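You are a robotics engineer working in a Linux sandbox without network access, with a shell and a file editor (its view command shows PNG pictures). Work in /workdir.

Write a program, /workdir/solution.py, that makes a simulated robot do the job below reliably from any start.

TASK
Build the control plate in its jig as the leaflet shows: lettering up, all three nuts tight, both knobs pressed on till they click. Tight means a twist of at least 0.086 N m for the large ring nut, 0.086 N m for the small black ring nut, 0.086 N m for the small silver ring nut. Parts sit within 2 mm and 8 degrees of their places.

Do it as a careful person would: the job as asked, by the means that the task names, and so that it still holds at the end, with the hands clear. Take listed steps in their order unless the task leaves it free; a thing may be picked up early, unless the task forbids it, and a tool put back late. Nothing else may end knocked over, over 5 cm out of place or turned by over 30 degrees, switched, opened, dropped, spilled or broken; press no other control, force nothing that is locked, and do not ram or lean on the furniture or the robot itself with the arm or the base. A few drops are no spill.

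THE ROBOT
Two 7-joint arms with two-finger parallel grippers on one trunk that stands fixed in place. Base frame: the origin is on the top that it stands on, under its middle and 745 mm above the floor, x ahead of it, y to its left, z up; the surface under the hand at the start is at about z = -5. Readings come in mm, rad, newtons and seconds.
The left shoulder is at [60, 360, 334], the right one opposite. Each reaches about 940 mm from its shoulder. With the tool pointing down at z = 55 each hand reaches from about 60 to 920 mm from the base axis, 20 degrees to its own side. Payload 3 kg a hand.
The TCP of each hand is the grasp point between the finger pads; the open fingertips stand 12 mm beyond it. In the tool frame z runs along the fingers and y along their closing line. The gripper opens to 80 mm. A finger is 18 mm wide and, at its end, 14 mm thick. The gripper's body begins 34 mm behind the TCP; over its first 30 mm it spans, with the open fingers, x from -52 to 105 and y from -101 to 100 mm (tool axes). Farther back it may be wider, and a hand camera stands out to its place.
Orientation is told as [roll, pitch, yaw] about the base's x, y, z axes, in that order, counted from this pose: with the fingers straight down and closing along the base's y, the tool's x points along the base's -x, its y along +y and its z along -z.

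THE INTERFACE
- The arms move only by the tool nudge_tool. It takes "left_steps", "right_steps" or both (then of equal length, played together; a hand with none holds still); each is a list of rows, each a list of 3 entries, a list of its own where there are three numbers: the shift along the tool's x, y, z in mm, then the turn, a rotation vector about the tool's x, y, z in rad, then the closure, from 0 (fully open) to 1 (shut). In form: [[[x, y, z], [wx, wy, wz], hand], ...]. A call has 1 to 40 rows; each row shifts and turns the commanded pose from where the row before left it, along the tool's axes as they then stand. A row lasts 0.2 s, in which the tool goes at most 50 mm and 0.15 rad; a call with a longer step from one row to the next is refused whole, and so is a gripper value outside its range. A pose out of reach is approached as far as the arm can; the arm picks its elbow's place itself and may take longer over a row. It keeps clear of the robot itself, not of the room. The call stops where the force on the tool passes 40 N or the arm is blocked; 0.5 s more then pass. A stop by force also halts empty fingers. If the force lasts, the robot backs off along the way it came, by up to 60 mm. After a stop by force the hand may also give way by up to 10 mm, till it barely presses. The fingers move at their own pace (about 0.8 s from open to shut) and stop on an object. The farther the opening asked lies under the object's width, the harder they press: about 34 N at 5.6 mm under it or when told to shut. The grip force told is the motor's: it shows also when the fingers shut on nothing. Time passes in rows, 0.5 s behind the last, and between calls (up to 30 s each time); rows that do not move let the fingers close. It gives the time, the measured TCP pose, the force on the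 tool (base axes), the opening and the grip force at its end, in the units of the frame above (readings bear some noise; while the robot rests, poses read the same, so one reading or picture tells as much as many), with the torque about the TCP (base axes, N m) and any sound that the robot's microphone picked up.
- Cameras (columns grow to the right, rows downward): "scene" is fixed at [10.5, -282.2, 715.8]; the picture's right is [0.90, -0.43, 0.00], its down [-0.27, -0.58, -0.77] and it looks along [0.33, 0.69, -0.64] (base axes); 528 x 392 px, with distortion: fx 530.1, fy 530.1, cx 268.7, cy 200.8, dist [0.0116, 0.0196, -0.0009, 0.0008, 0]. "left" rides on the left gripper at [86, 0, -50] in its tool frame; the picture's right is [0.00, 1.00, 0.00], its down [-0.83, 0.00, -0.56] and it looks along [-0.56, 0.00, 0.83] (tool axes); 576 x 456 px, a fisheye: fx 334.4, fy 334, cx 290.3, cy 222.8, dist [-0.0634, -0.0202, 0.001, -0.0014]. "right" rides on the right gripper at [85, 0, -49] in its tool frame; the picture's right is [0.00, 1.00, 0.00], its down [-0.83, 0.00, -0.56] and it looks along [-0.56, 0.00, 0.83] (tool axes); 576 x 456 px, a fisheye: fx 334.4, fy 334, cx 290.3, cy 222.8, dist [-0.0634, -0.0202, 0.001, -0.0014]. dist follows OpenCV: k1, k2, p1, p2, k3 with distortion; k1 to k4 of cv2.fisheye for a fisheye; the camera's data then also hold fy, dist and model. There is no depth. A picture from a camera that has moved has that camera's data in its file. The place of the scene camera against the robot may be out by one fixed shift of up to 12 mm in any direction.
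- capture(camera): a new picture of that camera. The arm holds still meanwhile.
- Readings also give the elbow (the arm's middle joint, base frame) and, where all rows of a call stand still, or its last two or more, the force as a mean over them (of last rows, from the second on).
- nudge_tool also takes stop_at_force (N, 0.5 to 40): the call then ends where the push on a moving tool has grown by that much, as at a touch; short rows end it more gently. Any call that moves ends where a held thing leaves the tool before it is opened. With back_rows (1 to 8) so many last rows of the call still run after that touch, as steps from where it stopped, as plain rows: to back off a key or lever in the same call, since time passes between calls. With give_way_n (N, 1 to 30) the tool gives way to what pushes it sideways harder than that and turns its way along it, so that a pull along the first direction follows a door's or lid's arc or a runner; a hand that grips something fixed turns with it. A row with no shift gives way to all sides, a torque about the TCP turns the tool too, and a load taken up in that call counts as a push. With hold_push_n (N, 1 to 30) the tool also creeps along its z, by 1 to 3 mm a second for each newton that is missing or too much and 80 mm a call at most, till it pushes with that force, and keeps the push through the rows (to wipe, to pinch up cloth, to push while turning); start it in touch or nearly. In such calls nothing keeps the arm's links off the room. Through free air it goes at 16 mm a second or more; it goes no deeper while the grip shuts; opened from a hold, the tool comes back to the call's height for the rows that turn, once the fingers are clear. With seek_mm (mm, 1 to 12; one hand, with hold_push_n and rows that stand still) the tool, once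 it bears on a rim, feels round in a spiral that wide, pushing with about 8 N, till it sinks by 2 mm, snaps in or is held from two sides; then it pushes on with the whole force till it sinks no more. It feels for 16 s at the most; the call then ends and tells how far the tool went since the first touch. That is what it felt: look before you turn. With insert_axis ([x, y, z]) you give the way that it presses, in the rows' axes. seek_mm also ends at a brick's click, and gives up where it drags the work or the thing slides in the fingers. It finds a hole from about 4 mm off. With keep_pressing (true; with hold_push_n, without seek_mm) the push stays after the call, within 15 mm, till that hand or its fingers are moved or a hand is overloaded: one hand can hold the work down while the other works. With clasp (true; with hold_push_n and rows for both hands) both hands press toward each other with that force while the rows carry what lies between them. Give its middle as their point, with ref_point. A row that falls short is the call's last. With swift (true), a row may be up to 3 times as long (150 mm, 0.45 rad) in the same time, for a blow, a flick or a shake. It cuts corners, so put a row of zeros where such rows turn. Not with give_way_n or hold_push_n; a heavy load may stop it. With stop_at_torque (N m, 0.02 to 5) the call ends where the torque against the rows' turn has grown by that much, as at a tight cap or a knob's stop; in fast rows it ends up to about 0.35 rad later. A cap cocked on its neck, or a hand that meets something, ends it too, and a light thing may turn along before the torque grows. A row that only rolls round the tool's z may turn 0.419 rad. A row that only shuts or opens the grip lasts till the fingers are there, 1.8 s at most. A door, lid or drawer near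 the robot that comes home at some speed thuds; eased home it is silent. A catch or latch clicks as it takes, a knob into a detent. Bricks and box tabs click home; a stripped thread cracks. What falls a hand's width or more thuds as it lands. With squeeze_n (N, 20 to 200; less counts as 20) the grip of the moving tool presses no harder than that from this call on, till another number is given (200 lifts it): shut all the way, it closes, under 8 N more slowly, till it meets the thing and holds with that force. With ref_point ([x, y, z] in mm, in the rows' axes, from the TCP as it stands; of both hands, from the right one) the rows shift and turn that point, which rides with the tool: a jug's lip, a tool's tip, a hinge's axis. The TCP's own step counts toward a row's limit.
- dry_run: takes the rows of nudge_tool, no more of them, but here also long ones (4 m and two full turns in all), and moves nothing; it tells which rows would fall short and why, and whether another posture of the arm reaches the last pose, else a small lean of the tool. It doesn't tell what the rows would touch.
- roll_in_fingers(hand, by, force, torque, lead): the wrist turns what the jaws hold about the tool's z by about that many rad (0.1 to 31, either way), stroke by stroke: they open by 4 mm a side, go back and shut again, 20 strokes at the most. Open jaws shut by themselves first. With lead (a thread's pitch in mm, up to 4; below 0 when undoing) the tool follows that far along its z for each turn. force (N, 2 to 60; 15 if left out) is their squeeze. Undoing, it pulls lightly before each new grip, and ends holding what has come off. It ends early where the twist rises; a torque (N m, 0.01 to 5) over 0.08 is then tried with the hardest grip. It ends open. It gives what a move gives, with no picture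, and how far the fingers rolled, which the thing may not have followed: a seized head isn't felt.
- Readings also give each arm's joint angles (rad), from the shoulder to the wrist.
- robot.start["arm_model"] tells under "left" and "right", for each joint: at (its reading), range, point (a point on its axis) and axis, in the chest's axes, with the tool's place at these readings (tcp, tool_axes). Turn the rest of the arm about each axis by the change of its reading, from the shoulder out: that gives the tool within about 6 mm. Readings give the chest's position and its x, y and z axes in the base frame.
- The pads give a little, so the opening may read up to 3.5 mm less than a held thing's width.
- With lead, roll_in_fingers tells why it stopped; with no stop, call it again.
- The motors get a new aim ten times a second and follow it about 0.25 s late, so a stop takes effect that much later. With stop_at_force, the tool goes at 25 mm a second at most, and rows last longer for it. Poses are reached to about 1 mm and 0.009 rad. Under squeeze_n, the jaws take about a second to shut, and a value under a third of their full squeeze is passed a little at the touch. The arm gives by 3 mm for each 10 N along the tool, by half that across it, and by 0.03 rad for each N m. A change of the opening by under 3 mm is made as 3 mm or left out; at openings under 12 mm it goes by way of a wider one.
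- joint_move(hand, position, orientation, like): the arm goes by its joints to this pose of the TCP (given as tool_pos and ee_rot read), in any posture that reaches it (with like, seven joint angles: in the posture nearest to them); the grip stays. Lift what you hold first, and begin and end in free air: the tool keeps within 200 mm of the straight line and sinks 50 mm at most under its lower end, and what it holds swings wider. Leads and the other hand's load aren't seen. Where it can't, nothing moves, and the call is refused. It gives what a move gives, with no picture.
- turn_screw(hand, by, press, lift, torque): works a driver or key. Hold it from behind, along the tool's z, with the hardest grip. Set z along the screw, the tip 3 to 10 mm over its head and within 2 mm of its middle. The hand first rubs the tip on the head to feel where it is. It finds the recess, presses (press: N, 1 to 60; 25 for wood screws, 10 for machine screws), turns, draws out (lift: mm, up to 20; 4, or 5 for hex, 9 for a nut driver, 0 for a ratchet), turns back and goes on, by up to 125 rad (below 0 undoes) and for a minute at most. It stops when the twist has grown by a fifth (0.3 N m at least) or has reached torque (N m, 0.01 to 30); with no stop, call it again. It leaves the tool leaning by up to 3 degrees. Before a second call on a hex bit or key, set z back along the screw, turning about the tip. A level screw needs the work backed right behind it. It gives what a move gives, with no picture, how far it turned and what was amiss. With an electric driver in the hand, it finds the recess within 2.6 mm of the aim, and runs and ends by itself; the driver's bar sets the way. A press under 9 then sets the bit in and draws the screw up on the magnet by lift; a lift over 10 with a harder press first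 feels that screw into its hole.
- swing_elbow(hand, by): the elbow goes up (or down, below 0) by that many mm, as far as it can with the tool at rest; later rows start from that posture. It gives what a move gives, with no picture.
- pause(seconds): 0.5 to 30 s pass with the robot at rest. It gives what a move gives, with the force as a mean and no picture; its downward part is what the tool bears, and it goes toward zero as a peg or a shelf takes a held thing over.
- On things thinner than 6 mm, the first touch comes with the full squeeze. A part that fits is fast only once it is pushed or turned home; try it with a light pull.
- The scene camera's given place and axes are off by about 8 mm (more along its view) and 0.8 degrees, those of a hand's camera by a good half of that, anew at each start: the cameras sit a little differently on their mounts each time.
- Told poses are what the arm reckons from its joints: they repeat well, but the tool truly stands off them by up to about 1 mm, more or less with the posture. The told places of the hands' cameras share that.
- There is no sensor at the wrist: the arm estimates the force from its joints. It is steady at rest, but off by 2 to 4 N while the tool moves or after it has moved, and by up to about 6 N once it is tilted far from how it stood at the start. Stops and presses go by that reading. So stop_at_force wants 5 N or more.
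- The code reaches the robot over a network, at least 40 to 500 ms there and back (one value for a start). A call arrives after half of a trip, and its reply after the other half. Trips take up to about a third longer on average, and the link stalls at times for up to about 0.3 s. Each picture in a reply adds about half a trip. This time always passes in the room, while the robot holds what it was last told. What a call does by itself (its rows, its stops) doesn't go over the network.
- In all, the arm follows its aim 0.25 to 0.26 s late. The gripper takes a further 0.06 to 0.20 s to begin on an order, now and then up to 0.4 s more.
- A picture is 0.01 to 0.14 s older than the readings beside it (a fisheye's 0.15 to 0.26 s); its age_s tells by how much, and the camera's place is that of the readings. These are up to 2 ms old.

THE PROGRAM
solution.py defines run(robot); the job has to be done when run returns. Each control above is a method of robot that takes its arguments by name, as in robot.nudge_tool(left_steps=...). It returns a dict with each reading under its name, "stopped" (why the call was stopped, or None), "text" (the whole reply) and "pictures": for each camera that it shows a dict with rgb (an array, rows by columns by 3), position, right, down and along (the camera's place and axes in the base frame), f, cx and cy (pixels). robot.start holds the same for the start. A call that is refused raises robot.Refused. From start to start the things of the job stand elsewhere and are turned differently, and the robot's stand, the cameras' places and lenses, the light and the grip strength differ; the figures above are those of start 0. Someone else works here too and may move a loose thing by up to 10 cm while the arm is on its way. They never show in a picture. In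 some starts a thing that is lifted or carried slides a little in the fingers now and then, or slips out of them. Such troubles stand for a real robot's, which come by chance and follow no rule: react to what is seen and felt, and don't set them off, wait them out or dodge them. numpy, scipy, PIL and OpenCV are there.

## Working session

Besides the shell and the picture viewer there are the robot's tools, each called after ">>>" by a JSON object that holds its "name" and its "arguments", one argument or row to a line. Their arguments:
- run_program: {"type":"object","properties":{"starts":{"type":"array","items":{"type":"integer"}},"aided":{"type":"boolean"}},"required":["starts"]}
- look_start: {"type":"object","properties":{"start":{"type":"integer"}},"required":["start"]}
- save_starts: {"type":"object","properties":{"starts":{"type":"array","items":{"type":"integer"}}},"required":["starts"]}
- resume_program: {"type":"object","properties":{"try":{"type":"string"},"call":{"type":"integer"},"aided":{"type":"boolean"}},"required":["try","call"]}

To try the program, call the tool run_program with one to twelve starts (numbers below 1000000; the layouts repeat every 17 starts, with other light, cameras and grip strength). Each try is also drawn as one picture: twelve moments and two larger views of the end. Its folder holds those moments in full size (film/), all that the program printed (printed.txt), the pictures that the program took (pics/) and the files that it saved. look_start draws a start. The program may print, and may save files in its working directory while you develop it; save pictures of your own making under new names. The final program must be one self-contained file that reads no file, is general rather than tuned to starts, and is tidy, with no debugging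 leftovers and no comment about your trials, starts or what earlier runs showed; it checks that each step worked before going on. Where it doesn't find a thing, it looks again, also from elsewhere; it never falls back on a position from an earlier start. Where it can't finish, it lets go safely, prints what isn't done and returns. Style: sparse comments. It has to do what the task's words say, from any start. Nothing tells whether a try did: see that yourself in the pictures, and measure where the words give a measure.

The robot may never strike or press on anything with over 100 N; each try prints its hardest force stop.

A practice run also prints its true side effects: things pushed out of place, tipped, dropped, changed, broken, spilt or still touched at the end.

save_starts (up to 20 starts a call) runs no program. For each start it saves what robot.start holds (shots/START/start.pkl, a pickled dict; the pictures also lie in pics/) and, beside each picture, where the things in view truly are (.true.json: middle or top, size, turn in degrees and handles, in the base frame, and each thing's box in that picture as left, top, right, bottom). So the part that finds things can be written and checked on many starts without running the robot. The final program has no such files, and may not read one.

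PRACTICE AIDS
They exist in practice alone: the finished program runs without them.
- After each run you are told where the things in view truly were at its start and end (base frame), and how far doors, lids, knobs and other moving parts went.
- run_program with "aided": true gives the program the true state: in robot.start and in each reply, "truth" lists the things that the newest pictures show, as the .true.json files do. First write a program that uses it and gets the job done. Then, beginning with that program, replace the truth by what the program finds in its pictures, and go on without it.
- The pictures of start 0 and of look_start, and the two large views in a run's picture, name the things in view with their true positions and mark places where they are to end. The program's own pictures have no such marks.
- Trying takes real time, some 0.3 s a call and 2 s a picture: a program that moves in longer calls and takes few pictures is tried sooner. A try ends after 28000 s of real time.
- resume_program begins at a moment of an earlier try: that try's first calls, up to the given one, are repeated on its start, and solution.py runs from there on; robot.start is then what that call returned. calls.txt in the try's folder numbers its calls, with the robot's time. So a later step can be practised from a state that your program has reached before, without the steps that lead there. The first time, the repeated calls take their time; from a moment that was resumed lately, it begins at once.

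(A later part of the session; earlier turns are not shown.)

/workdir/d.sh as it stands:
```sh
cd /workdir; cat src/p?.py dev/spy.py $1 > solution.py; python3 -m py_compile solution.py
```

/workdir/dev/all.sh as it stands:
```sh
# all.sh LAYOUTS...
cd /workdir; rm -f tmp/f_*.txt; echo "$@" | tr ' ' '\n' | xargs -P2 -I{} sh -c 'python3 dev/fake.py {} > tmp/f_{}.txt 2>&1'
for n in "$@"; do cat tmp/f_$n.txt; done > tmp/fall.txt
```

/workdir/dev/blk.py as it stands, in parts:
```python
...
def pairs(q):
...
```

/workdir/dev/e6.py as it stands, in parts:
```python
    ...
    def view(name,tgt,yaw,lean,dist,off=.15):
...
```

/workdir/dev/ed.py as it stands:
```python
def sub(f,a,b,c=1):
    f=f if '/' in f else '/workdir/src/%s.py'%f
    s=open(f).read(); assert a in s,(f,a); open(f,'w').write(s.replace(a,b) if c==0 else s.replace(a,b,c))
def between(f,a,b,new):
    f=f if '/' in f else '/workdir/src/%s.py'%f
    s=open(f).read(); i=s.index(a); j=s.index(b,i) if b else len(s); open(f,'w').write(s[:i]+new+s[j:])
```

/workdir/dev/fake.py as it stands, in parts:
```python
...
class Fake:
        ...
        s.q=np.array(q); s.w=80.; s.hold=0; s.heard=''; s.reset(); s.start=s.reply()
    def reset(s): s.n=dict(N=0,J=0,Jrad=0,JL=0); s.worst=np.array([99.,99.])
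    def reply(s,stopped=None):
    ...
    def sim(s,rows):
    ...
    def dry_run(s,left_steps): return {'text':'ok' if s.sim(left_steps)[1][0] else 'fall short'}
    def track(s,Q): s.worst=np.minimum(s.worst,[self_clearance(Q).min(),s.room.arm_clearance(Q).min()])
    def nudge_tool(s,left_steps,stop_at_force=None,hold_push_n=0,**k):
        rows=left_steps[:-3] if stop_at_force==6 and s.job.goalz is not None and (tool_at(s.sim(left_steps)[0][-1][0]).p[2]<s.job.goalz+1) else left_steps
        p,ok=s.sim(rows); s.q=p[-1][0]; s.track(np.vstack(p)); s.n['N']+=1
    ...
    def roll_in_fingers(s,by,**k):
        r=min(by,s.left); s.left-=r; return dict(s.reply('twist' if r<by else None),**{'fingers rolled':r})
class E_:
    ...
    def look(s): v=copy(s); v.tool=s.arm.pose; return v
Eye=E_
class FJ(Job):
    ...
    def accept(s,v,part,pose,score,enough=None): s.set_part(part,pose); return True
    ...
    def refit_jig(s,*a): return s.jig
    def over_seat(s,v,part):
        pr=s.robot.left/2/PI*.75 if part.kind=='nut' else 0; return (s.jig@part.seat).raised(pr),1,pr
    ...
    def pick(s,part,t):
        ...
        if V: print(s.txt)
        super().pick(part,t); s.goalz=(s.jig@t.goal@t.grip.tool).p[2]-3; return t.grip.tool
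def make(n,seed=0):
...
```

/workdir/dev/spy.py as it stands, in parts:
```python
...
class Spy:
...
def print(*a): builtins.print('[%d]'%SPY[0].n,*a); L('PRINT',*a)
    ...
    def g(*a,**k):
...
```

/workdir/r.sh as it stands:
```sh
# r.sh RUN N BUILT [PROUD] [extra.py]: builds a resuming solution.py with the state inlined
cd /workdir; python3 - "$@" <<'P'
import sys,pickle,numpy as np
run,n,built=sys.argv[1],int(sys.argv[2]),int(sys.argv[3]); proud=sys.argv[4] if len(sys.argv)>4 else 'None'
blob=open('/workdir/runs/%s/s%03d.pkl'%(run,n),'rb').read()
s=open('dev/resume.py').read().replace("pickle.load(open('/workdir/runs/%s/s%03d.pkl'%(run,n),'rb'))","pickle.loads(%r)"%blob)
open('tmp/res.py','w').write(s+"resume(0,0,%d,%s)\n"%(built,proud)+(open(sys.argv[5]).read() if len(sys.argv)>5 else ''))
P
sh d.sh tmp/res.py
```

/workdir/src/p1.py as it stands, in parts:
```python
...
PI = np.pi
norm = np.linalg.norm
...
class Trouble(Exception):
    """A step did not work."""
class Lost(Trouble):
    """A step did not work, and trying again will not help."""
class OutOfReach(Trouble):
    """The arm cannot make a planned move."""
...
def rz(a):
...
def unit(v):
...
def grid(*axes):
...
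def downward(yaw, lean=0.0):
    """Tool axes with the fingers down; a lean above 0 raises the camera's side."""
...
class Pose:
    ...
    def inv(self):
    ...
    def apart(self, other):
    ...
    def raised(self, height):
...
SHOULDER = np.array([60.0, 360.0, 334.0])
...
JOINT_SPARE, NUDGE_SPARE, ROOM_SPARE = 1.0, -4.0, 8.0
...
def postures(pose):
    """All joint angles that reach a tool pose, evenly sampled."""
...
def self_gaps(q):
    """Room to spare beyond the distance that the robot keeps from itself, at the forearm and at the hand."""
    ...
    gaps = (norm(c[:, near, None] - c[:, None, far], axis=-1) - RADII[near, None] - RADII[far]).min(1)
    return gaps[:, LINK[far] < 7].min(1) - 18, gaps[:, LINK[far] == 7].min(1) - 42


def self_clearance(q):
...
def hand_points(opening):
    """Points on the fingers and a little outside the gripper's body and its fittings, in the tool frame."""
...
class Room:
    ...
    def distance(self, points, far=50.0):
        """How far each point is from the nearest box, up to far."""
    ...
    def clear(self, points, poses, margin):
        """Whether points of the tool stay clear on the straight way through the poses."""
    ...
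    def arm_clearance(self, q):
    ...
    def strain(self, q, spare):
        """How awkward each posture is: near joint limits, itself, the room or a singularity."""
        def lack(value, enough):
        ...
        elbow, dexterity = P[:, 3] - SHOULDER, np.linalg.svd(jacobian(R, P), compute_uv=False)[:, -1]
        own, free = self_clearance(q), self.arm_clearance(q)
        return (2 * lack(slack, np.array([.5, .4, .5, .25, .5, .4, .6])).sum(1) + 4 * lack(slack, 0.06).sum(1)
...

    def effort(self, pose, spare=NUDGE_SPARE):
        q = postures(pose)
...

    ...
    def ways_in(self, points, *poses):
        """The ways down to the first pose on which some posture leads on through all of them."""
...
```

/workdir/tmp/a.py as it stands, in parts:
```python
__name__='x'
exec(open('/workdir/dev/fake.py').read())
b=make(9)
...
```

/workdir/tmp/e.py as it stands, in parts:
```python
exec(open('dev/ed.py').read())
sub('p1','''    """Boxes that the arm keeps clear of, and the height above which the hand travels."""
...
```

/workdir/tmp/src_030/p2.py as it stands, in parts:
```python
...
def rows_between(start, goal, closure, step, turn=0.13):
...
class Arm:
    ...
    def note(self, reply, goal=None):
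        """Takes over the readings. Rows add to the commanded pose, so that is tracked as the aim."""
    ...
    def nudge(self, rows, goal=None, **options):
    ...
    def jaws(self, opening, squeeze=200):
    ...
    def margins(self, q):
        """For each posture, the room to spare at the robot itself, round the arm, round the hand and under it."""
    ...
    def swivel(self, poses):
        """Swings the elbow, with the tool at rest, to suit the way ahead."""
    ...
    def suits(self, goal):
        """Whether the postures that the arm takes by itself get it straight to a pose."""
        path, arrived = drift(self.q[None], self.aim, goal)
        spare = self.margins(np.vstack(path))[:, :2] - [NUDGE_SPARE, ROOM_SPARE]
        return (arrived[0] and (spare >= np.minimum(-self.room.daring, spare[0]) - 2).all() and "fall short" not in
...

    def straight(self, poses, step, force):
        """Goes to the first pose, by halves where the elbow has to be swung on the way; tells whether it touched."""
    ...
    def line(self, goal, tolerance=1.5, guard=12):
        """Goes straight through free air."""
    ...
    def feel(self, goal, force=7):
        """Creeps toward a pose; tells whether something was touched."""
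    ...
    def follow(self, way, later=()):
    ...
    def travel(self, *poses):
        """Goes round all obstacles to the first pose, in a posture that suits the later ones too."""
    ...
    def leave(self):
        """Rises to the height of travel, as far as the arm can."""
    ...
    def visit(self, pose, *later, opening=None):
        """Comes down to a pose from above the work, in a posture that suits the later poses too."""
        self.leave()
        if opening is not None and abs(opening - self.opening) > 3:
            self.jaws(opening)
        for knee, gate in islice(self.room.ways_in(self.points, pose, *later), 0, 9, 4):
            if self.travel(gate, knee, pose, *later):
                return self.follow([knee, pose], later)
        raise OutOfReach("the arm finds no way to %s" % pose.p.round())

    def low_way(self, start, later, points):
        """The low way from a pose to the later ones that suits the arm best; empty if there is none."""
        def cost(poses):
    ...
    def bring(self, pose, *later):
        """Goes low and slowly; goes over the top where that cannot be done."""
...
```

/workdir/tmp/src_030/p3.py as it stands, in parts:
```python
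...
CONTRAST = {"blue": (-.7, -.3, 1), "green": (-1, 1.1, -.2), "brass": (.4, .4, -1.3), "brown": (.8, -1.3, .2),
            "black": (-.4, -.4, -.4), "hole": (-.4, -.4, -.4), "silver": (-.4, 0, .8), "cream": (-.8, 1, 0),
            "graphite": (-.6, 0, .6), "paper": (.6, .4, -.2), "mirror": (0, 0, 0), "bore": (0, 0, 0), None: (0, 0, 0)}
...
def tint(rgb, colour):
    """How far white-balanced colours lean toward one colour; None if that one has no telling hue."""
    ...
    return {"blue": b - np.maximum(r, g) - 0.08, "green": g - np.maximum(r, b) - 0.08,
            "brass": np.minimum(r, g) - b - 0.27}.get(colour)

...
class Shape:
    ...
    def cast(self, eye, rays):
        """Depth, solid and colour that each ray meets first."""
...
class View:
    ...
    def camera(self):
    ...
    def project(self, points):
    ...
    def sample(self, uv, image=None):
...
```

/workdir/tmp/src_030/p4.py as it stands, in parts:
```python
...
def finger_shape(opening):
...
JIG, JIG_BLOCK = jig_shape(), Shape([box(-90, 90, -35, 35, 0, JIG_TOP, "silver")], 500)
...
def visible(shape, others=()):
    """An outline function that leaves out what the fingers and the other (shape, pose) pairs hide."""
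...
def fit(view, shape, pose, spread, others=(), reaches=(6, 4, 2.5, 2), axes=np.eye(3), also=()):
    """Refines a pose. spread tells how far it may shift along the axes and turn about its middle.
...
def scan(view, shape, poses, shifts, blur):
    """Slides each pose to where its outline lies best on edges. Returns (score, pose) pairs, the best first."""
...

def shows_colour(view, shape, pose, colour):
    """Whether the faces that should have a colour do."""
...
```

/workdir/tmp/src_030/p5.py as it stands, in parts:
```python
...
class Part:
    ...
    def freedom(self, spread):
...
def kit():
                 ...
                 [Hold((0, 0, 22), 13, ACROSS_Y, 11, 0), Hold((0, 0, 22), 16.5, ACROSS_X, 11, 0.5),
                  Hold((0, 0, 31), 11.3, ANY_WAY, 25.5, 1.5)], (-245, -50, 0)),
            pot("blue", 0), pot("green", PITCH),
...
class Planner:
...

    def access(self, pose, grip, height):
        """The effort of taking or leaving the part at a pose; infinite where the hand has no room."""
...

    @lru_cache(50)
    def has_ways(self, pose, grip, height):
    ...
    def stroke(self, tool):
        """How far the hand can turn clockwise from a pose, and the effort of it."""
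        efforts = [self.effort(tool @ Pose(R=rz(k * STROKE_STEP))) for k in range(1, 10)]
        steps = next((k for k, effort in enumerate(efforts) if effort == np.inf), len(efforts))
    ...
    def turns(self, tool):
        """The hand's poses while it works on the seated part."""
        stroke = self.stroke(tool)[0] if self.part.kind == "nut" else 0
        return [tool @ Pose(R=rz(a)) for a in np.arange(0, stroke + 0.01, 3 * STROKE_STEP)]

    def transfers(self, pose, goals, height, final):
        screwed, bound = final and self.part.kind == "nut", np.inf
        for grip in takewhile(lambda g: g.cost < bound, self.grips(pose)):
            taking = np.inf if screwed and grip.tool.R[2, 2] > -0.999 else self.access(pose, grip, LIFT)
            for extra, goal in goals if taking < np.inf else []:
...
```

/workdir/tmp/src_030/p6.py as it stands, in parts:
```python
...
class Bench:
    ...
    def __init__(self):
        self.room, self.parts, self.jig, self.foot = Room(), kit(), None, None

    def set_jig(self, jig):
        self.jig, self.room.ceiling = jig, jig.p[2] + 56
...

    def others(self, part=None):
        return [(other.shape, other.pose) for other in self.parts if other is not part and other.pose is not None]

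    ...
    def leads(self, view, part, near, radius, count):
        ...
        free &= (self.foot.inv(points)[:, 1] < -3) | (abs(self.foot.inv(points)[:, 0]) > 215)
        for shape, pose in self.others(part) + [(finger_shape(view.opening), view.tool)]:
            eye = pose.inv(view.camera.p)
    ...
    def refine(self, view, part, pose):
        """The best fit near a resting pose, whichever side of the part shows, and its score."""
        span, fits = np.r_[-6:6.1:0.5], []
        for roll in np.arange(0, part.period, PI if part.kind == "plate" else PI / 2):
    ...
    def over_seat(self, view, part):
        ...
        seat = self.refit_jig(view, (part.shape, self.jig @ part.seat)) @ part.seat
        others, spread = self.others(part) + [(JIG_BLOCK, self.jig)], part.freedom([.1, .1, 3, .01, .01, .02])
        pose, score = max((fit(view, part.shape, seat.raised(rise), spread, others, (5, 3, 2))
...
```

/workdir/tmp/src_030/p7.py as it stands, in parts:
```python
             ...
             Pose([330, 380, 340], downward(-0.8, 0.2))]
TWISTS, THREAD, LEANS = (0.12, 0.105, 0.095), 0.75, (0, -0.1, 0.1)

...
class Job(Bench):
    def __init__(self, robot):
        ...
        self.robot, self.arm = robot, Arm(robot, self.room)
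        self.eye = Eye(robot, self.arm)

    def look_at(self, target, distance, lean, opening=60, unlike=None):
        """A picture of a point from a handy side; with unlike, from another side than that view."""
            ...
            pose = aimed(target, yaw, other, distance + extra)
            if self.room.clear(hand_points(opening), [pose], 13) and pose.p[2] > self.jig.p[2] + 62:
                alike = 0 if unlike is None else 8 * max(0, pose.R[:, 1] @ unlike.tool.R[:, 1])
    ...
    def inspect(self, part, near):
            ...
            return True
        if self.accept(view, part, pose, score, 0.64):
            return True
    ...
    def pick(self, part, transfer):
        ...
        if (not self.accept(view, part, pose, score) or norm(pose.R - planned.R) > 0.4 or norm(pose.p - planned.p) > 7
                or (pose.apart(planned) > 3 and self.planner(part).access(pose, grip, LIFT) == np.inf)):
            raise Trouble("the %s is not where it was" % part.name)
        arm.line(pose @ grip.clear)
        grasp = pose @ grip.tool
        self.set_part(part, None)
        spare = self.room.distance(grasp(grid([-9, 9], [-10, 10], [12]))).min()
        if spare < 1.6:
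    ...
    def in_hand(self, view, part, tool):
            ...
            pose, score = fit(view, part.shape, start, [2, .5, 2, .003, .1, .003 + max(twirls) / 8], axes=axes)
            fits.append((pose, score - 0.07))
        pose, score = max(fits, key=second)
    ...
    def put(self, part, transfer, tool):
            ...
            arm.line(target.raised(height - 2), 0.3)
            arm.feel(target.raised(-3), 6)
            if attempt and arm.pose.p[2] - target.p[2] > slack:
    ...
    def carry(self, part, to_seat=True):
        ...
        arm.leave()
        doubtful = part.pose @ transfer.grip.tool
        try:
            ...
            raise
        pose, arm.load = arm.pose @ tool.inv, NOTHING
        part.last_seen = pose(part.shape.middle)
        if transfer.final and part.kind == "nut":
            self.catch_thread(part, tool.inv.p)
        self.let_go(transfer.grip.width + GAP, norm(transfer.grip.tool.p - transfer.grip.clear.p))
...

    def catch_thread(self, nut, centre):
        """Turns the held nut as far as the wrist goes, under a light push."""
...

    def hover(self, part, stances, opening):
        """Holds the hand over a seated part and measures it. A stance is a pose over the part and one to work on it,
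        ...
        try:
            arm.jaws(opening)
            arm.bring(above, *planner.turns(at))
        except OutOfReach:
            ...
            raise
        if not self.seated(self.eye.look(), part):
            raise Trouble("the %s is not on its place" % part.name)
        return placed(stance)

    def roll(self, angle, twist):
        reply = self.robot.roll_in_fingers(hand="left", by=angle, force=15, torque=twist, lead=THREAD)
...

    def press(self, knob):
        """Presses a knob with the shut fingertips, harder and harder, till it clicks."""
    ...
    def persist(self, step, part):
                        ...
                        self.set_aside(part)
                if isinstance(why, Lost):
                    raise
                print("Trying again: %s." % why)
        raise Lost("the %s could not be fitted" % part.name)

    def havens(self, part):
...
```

```bash
cd /workdir && python3 - <<'E'
exec(open('dev/ed.py').read())
between('p1','        own, free = self_clearance(q)','    def effort(self, pose, spare','''        (forearm, hand), free = self_gaps(q), self.arm_clearance(q)
        barred = (forearm < spare) | (np.minimum(hand - spare, free - ROOM_SPARE) < -self.daring)
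        return (2 * lack(slack, np.array([.5, .4, .5, .25, .5, .4, .6])).sum(1) + 4 * lack(slack, 0.06).sum(1)
                + 4 * lack(hand, 40) + lack(hand, 4) + 4 * lack(forearm, 25) + lack(forearm, 4) + 6 * lack(free, 45)
                + 3 * lack(dexterity, 0.3) + (elbow[:, 1] / 300) ** 2 + ((326 - elbow[:, 2]) / 300) ** 2
                + np.where(barred, np.inf, 0))

''')
between('p2','        spare = self.margins(np.vstack(path))','    def straight','''        spare = np.c_[self_gaps(np.vstack(path))[0] - NUDGE_SPARE, self.room.arm_clearance(np.vstack(path)) - 4]
        return (arrived[0] and (spare >= np.minimum(0, spare[0]) - 2).all() and "fall short" not in
                self.robot.dry_run(left_steps=rows_between(self.aim, goal, self.closure, 12))["text"])

''')
between('p2','        self.leave()\n        if opening is not None','        raise OutOfReach("the arm finds no way','''        self.leave()
        opening = self.opening if opening is None else opening
        if opening < self.opening - 3:
            self.jaws(opening)
        for knee, gate in islice(self.room.ways_in(np.vstack([hand_points(opening), self.load]), pose, *later), 0, 9, 4):
            if self.travel(gate, knee, pose, *later):
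                if opening > self.opening + 3:
                    self.jaws(opening)
                return self.follow([knee, pose], later)
''')
# colours
sub('p3','''            "brass": np.minimum(r, g) - b - 0.27}.get(colour)''','''            "brass": np.minimum(r, g) - b - 0.27, "brown": 0.8 * r - 1.3 * g + 0.2 * b + 0.11}.get(colour)''')
between('p4','def shows_colour',None,'''def face_colours(view, shape, pose, colour):
    """The picture's colours where faces of one colour should show, and those faces' share of the whole shape."""
    eye = pose.inv(view.camera.p)
    points = grid(*np.linspace(shape.low, shape.high, 9).T)
    colours = shape.cast(eye, unit(points - eye))[2]
    chosen = colours == list(CONTRAST).index(colour)
    return view.sample(view.project(pose(points))[None])[0][chosen], chosen.sum() / (colours >= 0).sum()


def shows_colour(view, shape, pose, colour):
    """Whether the faces that should have a colour do."""
    rgb = face_colours(view, shape, pose, colour)[0]
    if len(rgb) < 10:
        return True
    rgb = np.median(rgb, 0)
    if colour in ("blue", "green"):
        return tint(rgb, colour) > 0
    light = rgb[1] / np.percentile(view.rgb, 65)
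    return light < 0.6 if colour == "black" else light > 0.45


def best_fit(view, shape, fits):
    """The best of some (pose, score) pairs. Brown faces tell which way a nearly round part is turned."""
    def merit(pose, score):
        rgb, share = face_colours(view, shape, pose, "brown")
        return score - share * (tint(rgb, "brown") < 0).sum() / max(len(rgb), 1)
    return max(fits, key=lambda pair: merit(*pair))
''')
# planner
sub('p5','Hold((0, 0, 31), 11.3, ANY_WAY, 25.5, 1.5)','Hold((0, 0, 31), 11.3, ANY_WAY, 26.4, 1.5)')
between('p5','    def access(self, pose','    @lru_cache(50)','''    def has_room(self, pose, grip, height):
        at = pose @ grip.tool
        return (self.room.clear(hand_points(grip.width + GAP), [at, pose @ grip.clear], 0)
                and self.room.clear(hand_points(grip.width), [at, at.raised(height)], 0))

    def access(self, pose, grip, height):
        """The effort of taking or leaving the part at a pose; infinite where the hand has no room."""
        at = pose @ grip.tool
        if not self.has_room(pose, grip, height) or self.effort(at) == np.inf:
            return np.inf
        return (self.effort(at) + self.effort(at.raised(height)) + self.effort(pose @ grip.clear)) / 3

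''')
sub('p5','for k in range(1, 10)]','for k in range(1, 6)]')
sub('p5','''        stroke = self.stroke(tool)[0] if self.part.kind == "nut" else 0
        return [tool @ Pose(R=rz(a)) for a in np.arange(0, stroke + 0.01, 3 * STROKE_STEP)]''','''        return [tool, tool @ Pose(R=rz(self.stroke(tool)[0]))] if self.part.kind == "nut" else [tool]''')
sub('p5','''        for grip in takewhile(lambda g: g.cost < bound, self.grips(pose)):
            taking = np.inf if screwed and grip.tool.R[2, 2] > -0.999 else self.access(pose, grip, LIFT)''','''        # Held at a steep lean, a part shows end-on and cannot be measured well enough for its seat.
        lean = 0.05 if screwed else 0.55 if final and self.room.daring <= 0 else PI
        for grip in takewhile(lambda g: g.cost < bound, self.grips(pose)):
            taking = self.access(pose, grip, LIFT) if PI - grip.tool.tilt <= lean else np.inf''')
# bench
sub('p6','''        for shape, pose in self.others(part) + [(finger_shape(view.opening), view.tool)]:''','''        for shape, pose in self.others(part, self.plate) + [(finger_shape(view.opening), view.tool)]:''')
sub('p6','''    def others(self, part=None):
        return [(other.shape, other.pose) for other in self.parts if other is not part and other.pose is not None]''','''    def others(self, *parts):
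        return [(other.shape, other.pose) for other in self.parts if other not in parts and other.pose is not None]''')
sub('p6','''kit(), None, None
''','''kit(), None, None
        self.plate = next(part for part in self.parts if part.kind == "plate")
''')
between('p6','        span, fits = np.r_[-6:6.1:0.5], []','    def over_seat','''        span, spread, others = np.r_[-6:6.1:0.5], part.freedom(RESTING), self.others(part)
        fits = [fit(view, part.shape, pose, spread, others)]
        for roll in np.arange(0, part.period, PI if part.kind == "plate" else PI / 2 if pose.tilt > 0.3 else PI / 6):
            poses = [part.turned(pose, yaw, roll) for yaw in ([0] if part.round else np.r_[-6:7:2] / part.shape.radius)]
            start = scan(view, part.shape, poses, grid(span, span, [0]), 1.5)[0][1]
            fits.append(fit(view, part.shape, start, spread, others, (4, 2.5, 2)))
        return best_fit(view, part.shape, fits)

    def refit_jig(self, view, held):
        """The jig as it shows from here, which takes out the arm's error in this posture."""
        others, span = self.others() + [held], np.r_[-30:31:1.5]
        if len(visible(JIG, others)(view, view.camera.inv @ self.jig)[0]) < 30:
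            return self.jig
        jig, score = fit(view, JIG, self.jig, LEVEL, others, (8, 5, 3, 2))
        if score < 0.72:
            found = scan(view, JIG, [self.jig @ Pose(R=rz(yaw)) for yaw in np.r_[-6:7] / 50], grid(span, span, [0]), 3)
            jig, score = max([(jig, score)] + [fit(view, JIG, pose, RESTING, others) for _, pose in found[:3]], key=second)
        if score < 0.4:
            raise Trouble("the jig is not where it was")
        if score > 0.72 and norm((jig.p - self.jig.p)[:2]) > 3.5:
            self.shift_board(Pose([*jig.p[:2], self.jig.p[2]], rz(jig.yaw)) @ self.jig.inv)
        return jig

    def shift_board(self, shift):
        """Notes that the board has slid, with all that is on it."""
        for part in self.parts:
            if part.pose is not None and self.on_ground(part.pose.p)[2] > self.jig.p[2] - 1:
                self.set_part(part, shift @ part.pose)
        self.set_jig(shift @ self.jig)

''')
sub('p6','''others, spread = self.others(part) + [(JIG_BLOCK, self.jig)]''','''others, spread = self.others(part) + [(JIG_BLOCK, self.jig)]''')
# job
sub('p7','''        self.eye = Eye(robot, self.arm)
''','''        self.eye = Eye(robot, self.arm)
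        self.doubtful = self.arm.pose
''')
sub('p7','''            if self.room.clear(hand_points(opening), [pose], 13) and pose.p[2] > self.jig.p[2] + 62:''','''            roomy = pose.p[2] > self.jig.p[2] + 62 and norm((pose.p - SHOULDER)[:2]) > 125 + opening / 2
            if roomy and self.room.clear(hand_points(opening), [pose], 13):''')
sub('p7','''        if self.accept(view, part, pose, score, 0.64):''','''        if part.kind == "pot" and self.accept(view, part, pose, score, 0.64):''')
sub('p7','''(pose.apart(planned) > 3 and self.planner(part).access(pose, grip, LIFT) == np.inf)''','''(pose.apart(planned) > 3 and not self.planner(part).has_room(pose, grip, LIFT))''')
between('p7','        spare = self.room.distance(grasp(','            arm.line(pose @ grip.clear)\n            raise','''        tips = grasp(grid([-9, 9], [-10, 10], [12]))
        if (tips - self.on_ground(tips))[:, 2].min() < 1.6:
            touched = arm.feel(grasp @ Pose([0, 0, 3.5]))
            if touched and arm.pose.p[2] < grasp.p[2] + 2:
                arm.nudge(rows_between(arm.aim, arm.aim.raised(0.3), arm.closure, 1))
        else:
            arm.feel(grasp)
        if grasp.inv(arm.pose.p)[2] < -3.5:
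''')
sub('p7','fits.append((pose, score - 0.07))','fits.append((pose, score - 0.06 - 0.01 * norm(pose.p - held.p)))')
sub('p7','arm.feel(target.raised(-3), 6)','arm.feel(target.raised(-8), 6)')
between('p7','        doubtful = part.pose @ transfer.grip.tool','        pose, arm.load = arm.pose @ tool.inv','''        self.doubtful = part.pose @ transfer.grip.tool
        tool = self.pick(part, transfer)
        self.doubtful, arm.sounds = self.jig @ transfer.goal @ transfer.grip.tool, ""
        tool = self.put(part, transfer, tool)
''')
sub('p7','self.catch_thread(part, tool.inv.p)','self.catch_thread(self.stroke(), tool.inv.p)')
between('p7','    def catch_thread','    def hover','''    def stroke(self):
        """How far the hand can turn clockwise from here."""
        return next((angle for angle in STROKES if self.arm.suits(self.arm.aim @ Pose(R=rz(angle)))), 0.0)

    def catch_thread(self, angle, centre=(0, 0)):
        """Turns the held nut under a light push."""
        self.arm.nudge([[[0, 0, 0], [0, 0, angle / 7], 1.0]] * 7, hold_push_n=4, ref_point=[*centre[:2], 0])

''')
between('p7','''        try:
            arm.jaws(opening)''','''        if not self.seated(self.eye.look(), part):
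            raise Trouble("the %s is not on''','''        self.doubtful = at
        arm.jaws(opening)
        arm.bring(above, *planner.turns(at))
''')
between('p7','    def roll(self','    def press','''    def roll(self, nut, pose, twist):
        """One stroke on a nut from a pose, with no twist under a push. Returns the angle and whether the nut withstood it."""
        arm = self.arm
        arm.line(pose, 0.4)
        if self.stroke() < STROKES[0]:
            arm.swivel(Planner(self.room, self.jig, nut).turns(pose)[1:])
            arm.line(pose, 0.4)
        angle = self.stroke()
        if not angle:
            raise OutOfReach("the hand cannot turn the %s" % nut.name)
        if twist is None:
            arm.jaws(0, 25)
            self.catch_thread(angle)
            arm.jaws(nut.holds[0].width + GAP)
            return angle, False
        reply = self.robot.roll_in_fingers(hand="left", by=angle, force=15, torque=twist, lead=THREAD)
        arm.closure = float(1 - reply["left_opening"] / 80)
        stopped = arm.note(reply)
        if "blocked" in stopped or norm(arm.pose.p - pose.p) > 4:
            raise OutOfReach("the hand strayed while it turned the %s" % nut.name)
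        return angle, "twist" in stopped

    def tighten(self, nut):
        """Rolls a nut down its thread, centring the hand anew now and then, till it withstands the twist twice."""
        arm, idle = self.arm, 0.0
        stances = [(Pose([0, 0, 35], downward(yaw, lean)), Pose([0, 0, 13], downward(yaw))) for yaw in ANY_WAY for lean in LEANS]
        for _ in range(12):
            above, pose = self.hover(nut, stances, nut.holds[0].width + GAP)
            arm.line(above, 0.5)
            if arm.feel(pose) and arm.pose.p[2] > pose.p[2] + 2:
                raise Trouble("the fingers met something beside the %s" % nut.name)
            rolled = stops = 0
            while stops < 2 and (rolled < 14 or stops):
                sunk = rolled / (2 * PI) * THREAD
                # Once the nut is down and no stop comes, the fingers slip: less twist is asked.
                twist = None if nut.proud > 4 and rolled < 3 else TWISTS[min(int(idle / 14), len(TWISTS) - 1)]
                angle, tight = self.roll(nut, pose.raised(-min(sunk, nut.proud)), twist)
                rolled, stops, idle = rolled + angle, (stops + 1) * tight, idle + angle * (nut.proud - sunk < 0.5)
            arm.line(pose)
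            arm.line(above)
            if stops and self.seated(self.eye.look(), nut) and nut.proud < 2:
                return
        raise Lost("the %s does not get tight" % nut.name)

''')
sub('p7','''TWISTS, THREAD, LEANS = (0.12, 0.105, 0.095), 0.75, (0, -0.1, 0.1)''','''TWISTS, STROKES, THREAD, LEANS = (0.12, 0.105, 0.095), (1.3, 1.0, 0.7, 0.4), 0.75, (0, -0.1, 0.1)''')
sub('p7','''                if isinstance(why, Lost):
                    raise
''','''                if isinstance(why, Lost):
                    raise
                if isinstance(why, OutOfReach):
                    part.barred.append(self.doubtful)
''')
sub('/workdir/dev/fake.py',"rows=left_steps[:-3] if","rows=left_steps[:-7] if")
sub('/workdir/dev/fake.py',".p[2]-3; return",".p[2]-8; return")
sub('/workdir/dev/fake.py',"r=min(by,s.left); s.left-=r;","r=min(by,s.left); s.left-=r; p,ok=s.sim([[[0,0,0],[0,0,r],0]]); s.q=p[-1][0]; s.track(np.vstack(p)); s.job.txt+='%d'%(by*3);")
sub('/workdir/dev/fake.py',"s.worst=np.array([99.,99.])","s.worst=np.array([99.,99.,99.])")
sub('/workdir/dev/fake.py',"[self_clearance(Q).min(),s.room","[*np.min(self_gaps(Q),1),s.room")
E
time sh dev/all.sh 5 7; cut -c1-230 tmp/fall.txt
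```

```text
== layout 5
toggle switch  13s N28 J22 7.4 L3.1 [-4.  2.  8.]  | c1/1/1 w13 (163 617 37 y97 l-10)>(223 620 37 y127 l-10) STAGE | c11/1/7 w11 (223 620 48 y97 l-0)>(236 433 58 y67 l0)
blue pot       11s N21 J19 6.9 L0.9 [-5.  2. 54.]  | c5/1/1 w18 (320 273 37 y-27 l-10)>(243 381 47 y-173 l-10)
green pot      36s N53 J25 10.8 L1.3 [ 3. 21. 23.]  | c1/0/1 w8 (378 562 10 y3 l0)>(231 575 24 y-20 l0) STAGE | c5/1/1 w8 (232 574 23 y160 l-15)>(274 328 66 y-53 l75) STAGE | c6/2/3 w18 (271 332 56 y37 l-0)>(248 329 47 y-173 l0)
plate           7s N18 J9 2.3 L0.0 [ 4. -4. 45.]  | c13/0/8 w36 (275 525 24 y97 l-20)>(249 321 52 y97 l-20)
large nut      10s N78 J6 3.9 L1.1 [-5.  0. 54.]  | c15/2/5 w18 (214 237 29 y172 l0)>(236 433 59 y-128 l0)3333333333333333333333333333333
black nut      10s N74 J14 4.1 L1.3 [-3.  1. 54.]  | c16/1/6 w14 (221 185 29 y-173 l0)>(242 381 59 y-143 l0)3333333333333333333333333333333
silver nut     10s N75 J13 3.3 L0.4 [ 1.  1. 54.]  | c11/1/4 w14 (227 133 29 y-158 l0)>(248 329 59 y-158 l0)3333333333333333333333333333333
black knob     17s N24 J6 2.9 L0.0 [ 1. 12. 19.]  | c4/1/2 w20 (303 218 31 y-158 l-10)>(243 381 68 y-158 l-10)
cream knob     15s N23 J4 1.4 L0.3 [17. 17. 31.]  | c3/0/2 w20 (310 161 31 y172 l-10)>(249 329 68 y172 l-10)
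== layout 7
toggle switch   7s N12 J5 3.6 L1.7 [10. 10. 23.]  | c8/2/4 w11 (191 629 51 y78 l0)>(251 439 61 y78 l0)
blue pot       26s N29 J19 11.5 L5.8 [-1. -3. 26.]  | c7/1/0 w8 (125 511 38 y31 l50)>(243 623 52 y-72 l50) STAGE | c9/1/5 w8 (241 627 50 y108 l0)>(254 387 60 y48 l0)
green pot      24s N36 J14 6.6 L0.8 [-2. -4. 47.]  | c7/1/0 w8 (142 236 38 y-62 l50)>(266 184 52 y-72 l50) STAGE | c5/1/2 w18 (264 187 40 y-27 l-0)>(257 335 50 y-177 l0)
plate           7s N17 J5 2.9 L1.4 [ 1.  0. 15.]  | c11/3/7 w36 (291 642 26 y93 l0)>(251 441 54 y93 l0)
large nut      10s N83 J8 3.0 L0.4 [-3.  0. 54.]  | c9/2/2 w18 (216 245 32 y168 l0)>(251 439 62 y-117 l0)3333333333333333333333333333333
black nut      10s N78 J13 2.9 L0.4 [ 3.  4. 54.]  | c11/1/3 w14 (219 193 32 y-177 l0)>(254 387 62 y-147 l0)3333333333333333333333333333333
silver nut     10s N73 J9 2.3 L0.2 [-1.  7. 54.]  | c9/1/3 w14 (222 141 32 y-162 l0)>(257 335 62 y-162 l0)3333333333333333333333333333333
black knob     11s N25 J3 1.4 L0.0 [ 1. 14. 18.]  | c4/1/2 w20 (304 219 34 y168 l-10)>(255 387 71 y168 l-10)
cream knob     12s N23 J7 2.4 L0.5 [25. 21. 52.]  | c3/1/2 w20 (306 162 34 y108 l-10)>(257 334 71 y138 l-10)
real	2m11.532s
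user	4m6.977s
sys	0m0.631s
```

```bash
cd /workdir && cat > tmp/t1.py <<'E'
exec(open('/workdir/dev/fake.py').read().split("if __name__")[0])
b=make(5)
for x in (-52,0,52):
  print('seat',x)
  for yaw in ANY_WAY:
    P=Pose(b.jig([x,0,52]),downward(yaw)); q=postures(P)
    if not len(q): continue
    s=b.room.strain(q,NUDGE_SPARE); o=''
    for sel in (q[:,4]>0,q[:,4]<0):
        t=np.where(sel,s,np.inf); i=t.argmin()
        if t[i]<np.inf: o+='  %.1f %s %s'%(t[i],np.ravel(self_gaps(q[i:i+1])).round(),q[i].round(1))
    if o: print(round(np.degrees(yaw)),o)
E
python3 tmp/t1.py
```

```text
seat -52
60   9.0 [40. -2.] [-0.8  0.2  0.7  2.9  2.5 -0.2 -1.6]  9.2 [41. -2.] [-0.1  0.2 -0.5  2.9 -2.6 -0.2 -3.2]
75   8.4 [42. -2.] [-0.8  0.2  0.7  2.9  2.5 -0.2 -1.4]  8.4 [24. -2.] [ 0.   0.2 -0.6  2.9 -2.5 -0.2 -3.1]
150   8.3 [40. -1.] [-0.8  0.2  0.7  2.9  2.5 -0.2 -0. ]  8.4 [29. -1.] [-0.   0.2 -0.6  2.9 -2.6 -0.2 -1.7]
165   3.7 [40. 16.] [-0.8  0.2  0.7  2.9  2.5 -0.2  0.3]  3.7 [29. 16.] [-0.   0.2 -0.6  2.9 -2.6 -0.2 -1.4]
180   2.6 [41. 28.] [-0.8  0.2  0.7  2.9  2.5 -0.2  0.5]  2.6 [28. 28.] [-0.   0.2 -0.6  2.9 -2.6 -0.2 -1.2]
195   2.7 [41. 25.] [-0.8  0.2  0.7  2.9  2.5 -0.2  0.8]  2.8 [28. 25.] [-0.   0.2 -0.6  2.9 -2.6 -0.2 -0.9]
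210   2.7 [41. 25.] [-0.8  0.2  0.7  2.9  2.5 -0.2  1. ]  2.8 [29. 25.] [-0.   0.2 -0.6  2.9 -2.6 -0.2 -0.7]
225   2.5 [41. 28.] [-0.8  0.2  0.7  2.9  2.5 -0.2  1.3]  2.6 [29. 28.] [-0.   0.2 -0.6  2.9 -2.6 -0.2 -0.4]
240   3.7 [43. 15.] [-0.8  0.2  0.6  2.9  2.5 -0.2  1.5]  3.7 [29. 15.] [-0.   0.2 -0.6  2.9 -2.6 -0.2 -0.1]
255   8.7 [46. -2.] [-0.7  0.2  0.6  2.9  2.6 -0.2  1.7]  8.4 [29. -2.] [-0.   0.2 -0.6  2.9 -2.6 -0.2  0.1]
330   8.4 [39. -1.] [-0.9  0.2  0.7  2.9  2.4 -0.2 -3.1]  8.3 [26. -1.] [ 0.   0.2 -0.6  2.9 -2.5 -0.2  1.4]
345   9.1 [42. -2.] [-0.8  0.2  0.7  2.9  2.5 -0.2 -2.9]  9.3 [22. -2.] [ 0.   0.2 -0.6  2.9 -2.5 -0.2  1.6]
seat 0
150   4.6 [36. 10.] [-0.5  0.1  0.7  2.9  2.5 -0.2  0.2]  4.7 [26. 10.] [ 0.2  0.1 -0.6  2.9 -2.6 -0.2 -1.4]
165   3.3 [36. 21.] [-0.5  0.1  0.7  2.9  2.5 -0.2  0.5]  3.4 [27. 21.] [ 0.2  0.1 -0.6  2.9 -2.6 -0.2 -1.1]
180   3.6 [36. 18.] [-0.5  0.1  0.7  2.9  2.5 -0.2  0.7]  3.7 [27. 18.] [ 0.2  0.1 -0.6  2.9 -2.6 -0.2 -0.9]
195   3.6 [36. 18.] [-0.5  0.1  0.7  2.9  2.5 -0.2  1. ]  3.6 [27. 18.] [ 0.2  0.1 -0.6  2.9 -2.6 -0.2 -0.6]
210   3.3 [36. 21.] [-0.5  0.1  0.7  2.9  2.5 -0.2  1.3]  3.3 [27. 21.] [ 0.2  0.1 -0.6  2.9 -2.6 -0.2 -0.4]
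225   5.0 [36.  8.] [-0.5  0.1  0.7  2.9  2.5 -0.2  1.5]  5.0 [27.  8.] [ 0.2  0.1 -0.6  2.9 -2.6 -0.2 -0.1]
seat 52
30   6.6 [42.  1.] [-0.3  0.2  0.7  2.9  2.5 -0.2 -1.6]  6.8 [37.  1.] [ 0.5  0.2 -0.6  2.9 -2.6 -0.2 -3.2]
45   9.4 [41. -3.] [-0.3  0.2  0.7  2.9  2.5 -0.2 -1.3]  9.4 [30. -3.] [ 0.5  0.2 -0.6  2.9 -2.6 -0.2 -3. ]
120   6.5 [42.  1.] [-0.3  0.2  0.7  2.9  2.5 -0.2  0. ]  6.5 [28.  1.] [ 0.5  0.2 -0.6  2.9 -2.6 -0.2 -1.7]
135   3.3 [41. 18.] [-0.3  0.2  0.7  2.9  2.5 -0.2  0.3]  3.3 [28. 18.] [ 0.5  0.2 -0.6  2.9 -2.6 -0.2 -1.4]
150   2.5 [41. 28.] [-0.3  0.2  0.7  2.9  2.5 -0.2  0.5]  2.5 [28. 28.] [ 0.5  0.2 -0.6  2.9 -2.6 -0.2 -1.2]
165   2.6 [41. 26.] [-0.3  0.2  0.7  2.9  2.5 -0.2  0.8]  2.7 [28. 26.] [ 0.5  0.2 -0.6  2.9 -2.6 -0.2 -0.9]
180   2.6 [41. 26.] [-0.3  0.2  0.7  2.9  2.5 -0.2  1.1]  2.7 [28. 26.] [ 0.5  0.2 -0.6  2.9 -2.6 -0.2 -0.6]
195   2.4 [41. 29.] [-0.3  0.2  0.7  2.9  2.5 -0.2  1.3]  2.5 [28. 29.] [ 0.5  0.2 -0.6  2.9 -2.6 -0.2 -0.4]
210   3.8 [44. 14.] [-0.2  0.2  0.6  2.9  2.5 -0.2  1.5]  3.8 [28. 14.] [ 0.5  0.2 -0.6  2.9 -2.6 -0.2 -0.1]
225   9.7 [49. -3.] [-0.2  0.2  0.5  2.9  2.6 -0.2  1.6]  9.4 [29. -3.] [ 0.5  0.2 -0.6  2.9 -2.6 -0.2  0.1]
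300   6.5 [40.  1.] [-0.3  0.2  0.7  2.9  2.5 -0.2 -3.1]  6.5 [31.  1.] [ 0.5  0.2 -0.6  2.9 -2.6 -0.2  1.5]
315   10.8 [40. -4.] [-0.3  0.2  0.7  2.9  2.5 -0.2 -2.8]  11.0 [21. -4.] [ 0.6  0.2 -0.7  2.9 -2.5 -0.2  1.7]
```

```bash
cd /workdir && python3 - <<'E'
exec(open('dev/ed.py').read())
sub('p1','.min(1) - 18, gaps','.min(1) - 20, gaps')
sub('p1','4 * lack(forearm, 25)','3 * lack(forearm, 38)')
E
ls runs/030_start24/s*.pkl | tr '\n' ' '; cat dev/resume.py; grep -an -B2 "BUILT plate" runs/030_start24/log.txt | cut -c1-80
```

```text
runs/030_start24/s034.pkl runs/030_start24/s067.pkl runs/030_start24/s106.pkl runs/030_start24/s142.pkl runs/030_start24/s174.pkl runs/030_start24/s226.pkl runs/030_start24/s289.pkl runs/030_start24/s350.pkl runs/030_start24/s413.pkl runs/030_start24/s472.pkl runs/030_start24/s507.pkl runs/030_start24/s648.pkl 
def resume(run,n,built,proud=None):
    s=pickle.load(open('/workdir/runs/%s/s%03d.pkl'%(run,n),'rb'))
    def survey(job):
        job.eye.told_mount,job.eye.mount,jig,foot=[Pose(*a) for a in s['cal']]
        job.eye.gain=s.get('gain',job.eye.gain); job.set_jig(jig); job.set_leaflet(foot)
        for i,(p,q) in enumerate(zip(job.parts,s['parts'])): job.set_part(p,q and Pose(*q)); p.proud=0 if i<built else proud if i==built else None
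    Job.survey=survey; b=Job.persist
    Job.persist=lambda job,step,part: None if job.parts.index(part)<built else b(job,step,part)
437-   ## over_seat plate score 0.93 proud 1.3
438-   ## seen plate c507 0.93 [253.8 386.9  41.6] yaw -87.3 tilt 0.4 TRUE [254.
439:   ## BUILT plate TRUE [254.0, 387.0, 43.0] y-87.0 t0 [42.0, 44.0]
```

```bash
cd /workdir && sh r.sh 030_start24 507 4
```

```text
(no output)
```

>>> {"name": "resume_program", "arguments": {
  "try": "030_start24",
  "call": 507,
  "aided": true
}}

```text
start 24: the program ran to its end; ended at 2505 s after 707 calls; force stops 0; side effects: none; picture: runs/031_start24/film.png
truly, at the start (base frame, mm): toggle switch middle [194.0, 629.0, 33.0], turned -87.0 degrees; blue volume pot middle [125.0, 508.0, 15.0], turned 76.0 degrees; green tone pot middle [143.0, 238.0, 15.0], turned 73.0 degrees; brass control plate middle [295.0, 587.0, 15.0], turned -87.0 degrees; large ring nut middle [216.0, 245.0, 17.0], turned -87.0 degrees; small black ring nut middle [218.0, 193.0, 17.0], turned -87.0 degrees; black dome knob middle [302.0, 218.0, 23.0], turned -87.0 degrees; small silver ring nut middle [220.0, 141.0, 17.0], turned -87.0 degrees; cream dome knob middle [304.0, 162.0, 23.0], turned -87.0 degrees; alloy jig middle [254.0, 386.0, 16.0], turned -87.0 degrees; control plate work board middle [254.0, 386.0, 7.0], turned -87.0 degrees; control plate leaflet middle [498.0, 322.0, 125.0], turned -80.0 degrees; double-coil pickup leaflet middle [534.0, -192.0, 125.0], turned -87.0 degrees; bar magnet middle [327.0, -71.0, 15.0], turned -87.0 degrees; black bobbin middle [305.0, 28.0, 12.0], turned -87.0 degrees; steel keeper bar middle [270.0, -73.0, 15.0], turned -87.0 degrees
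truly, at the end (base frame, mm): toggle switch middle [254.0, 439.0, 44.0], turned -89.0 degrees; blue volume pot middle [253.0, 386.0, 40.0], turned -88.0 degrees; green tone pot middle [244.0, 334.0, 35.0], turned -87.0 degrees; brass control plate middle [257.0, 387.0, 45.0], turned -86.0 degrees; large ring nut middle [254.0, 439.0, 47.0], turned -31.0 degrees; small black ring nut middle [334.0, 189.0, 10.0], turned -52.0 degrees; black dome knob middle [302.0, 218.0, 23.0], turned -87.0 degrees; small silver ring nut middle [220.0, 141.0, 17.0], turned -87.0 degrees; cream dome knob middle [304.0, 163.0, 23.0], turned -88.0 degrees; control plate leaflet middle [498.0, 322.0, 125.0], turned -80.0 degrees; alloy jig middle [254.0, 386.0, 16.0], turned -88.0 degrees; control plate work board middle [254.0, 386.0, 7.0], turned -87.0 degrees; double-coil pickup leaflet middle [534.0, -192.0, 125.0], turned -87.0 degrees
[224] Trying again: a straight move was stopped.
[703] Stopped: the black nut could not be fitted. Not fitted: black nut, silver nut, black knob, cream knob.
[707] real 4337 s
```

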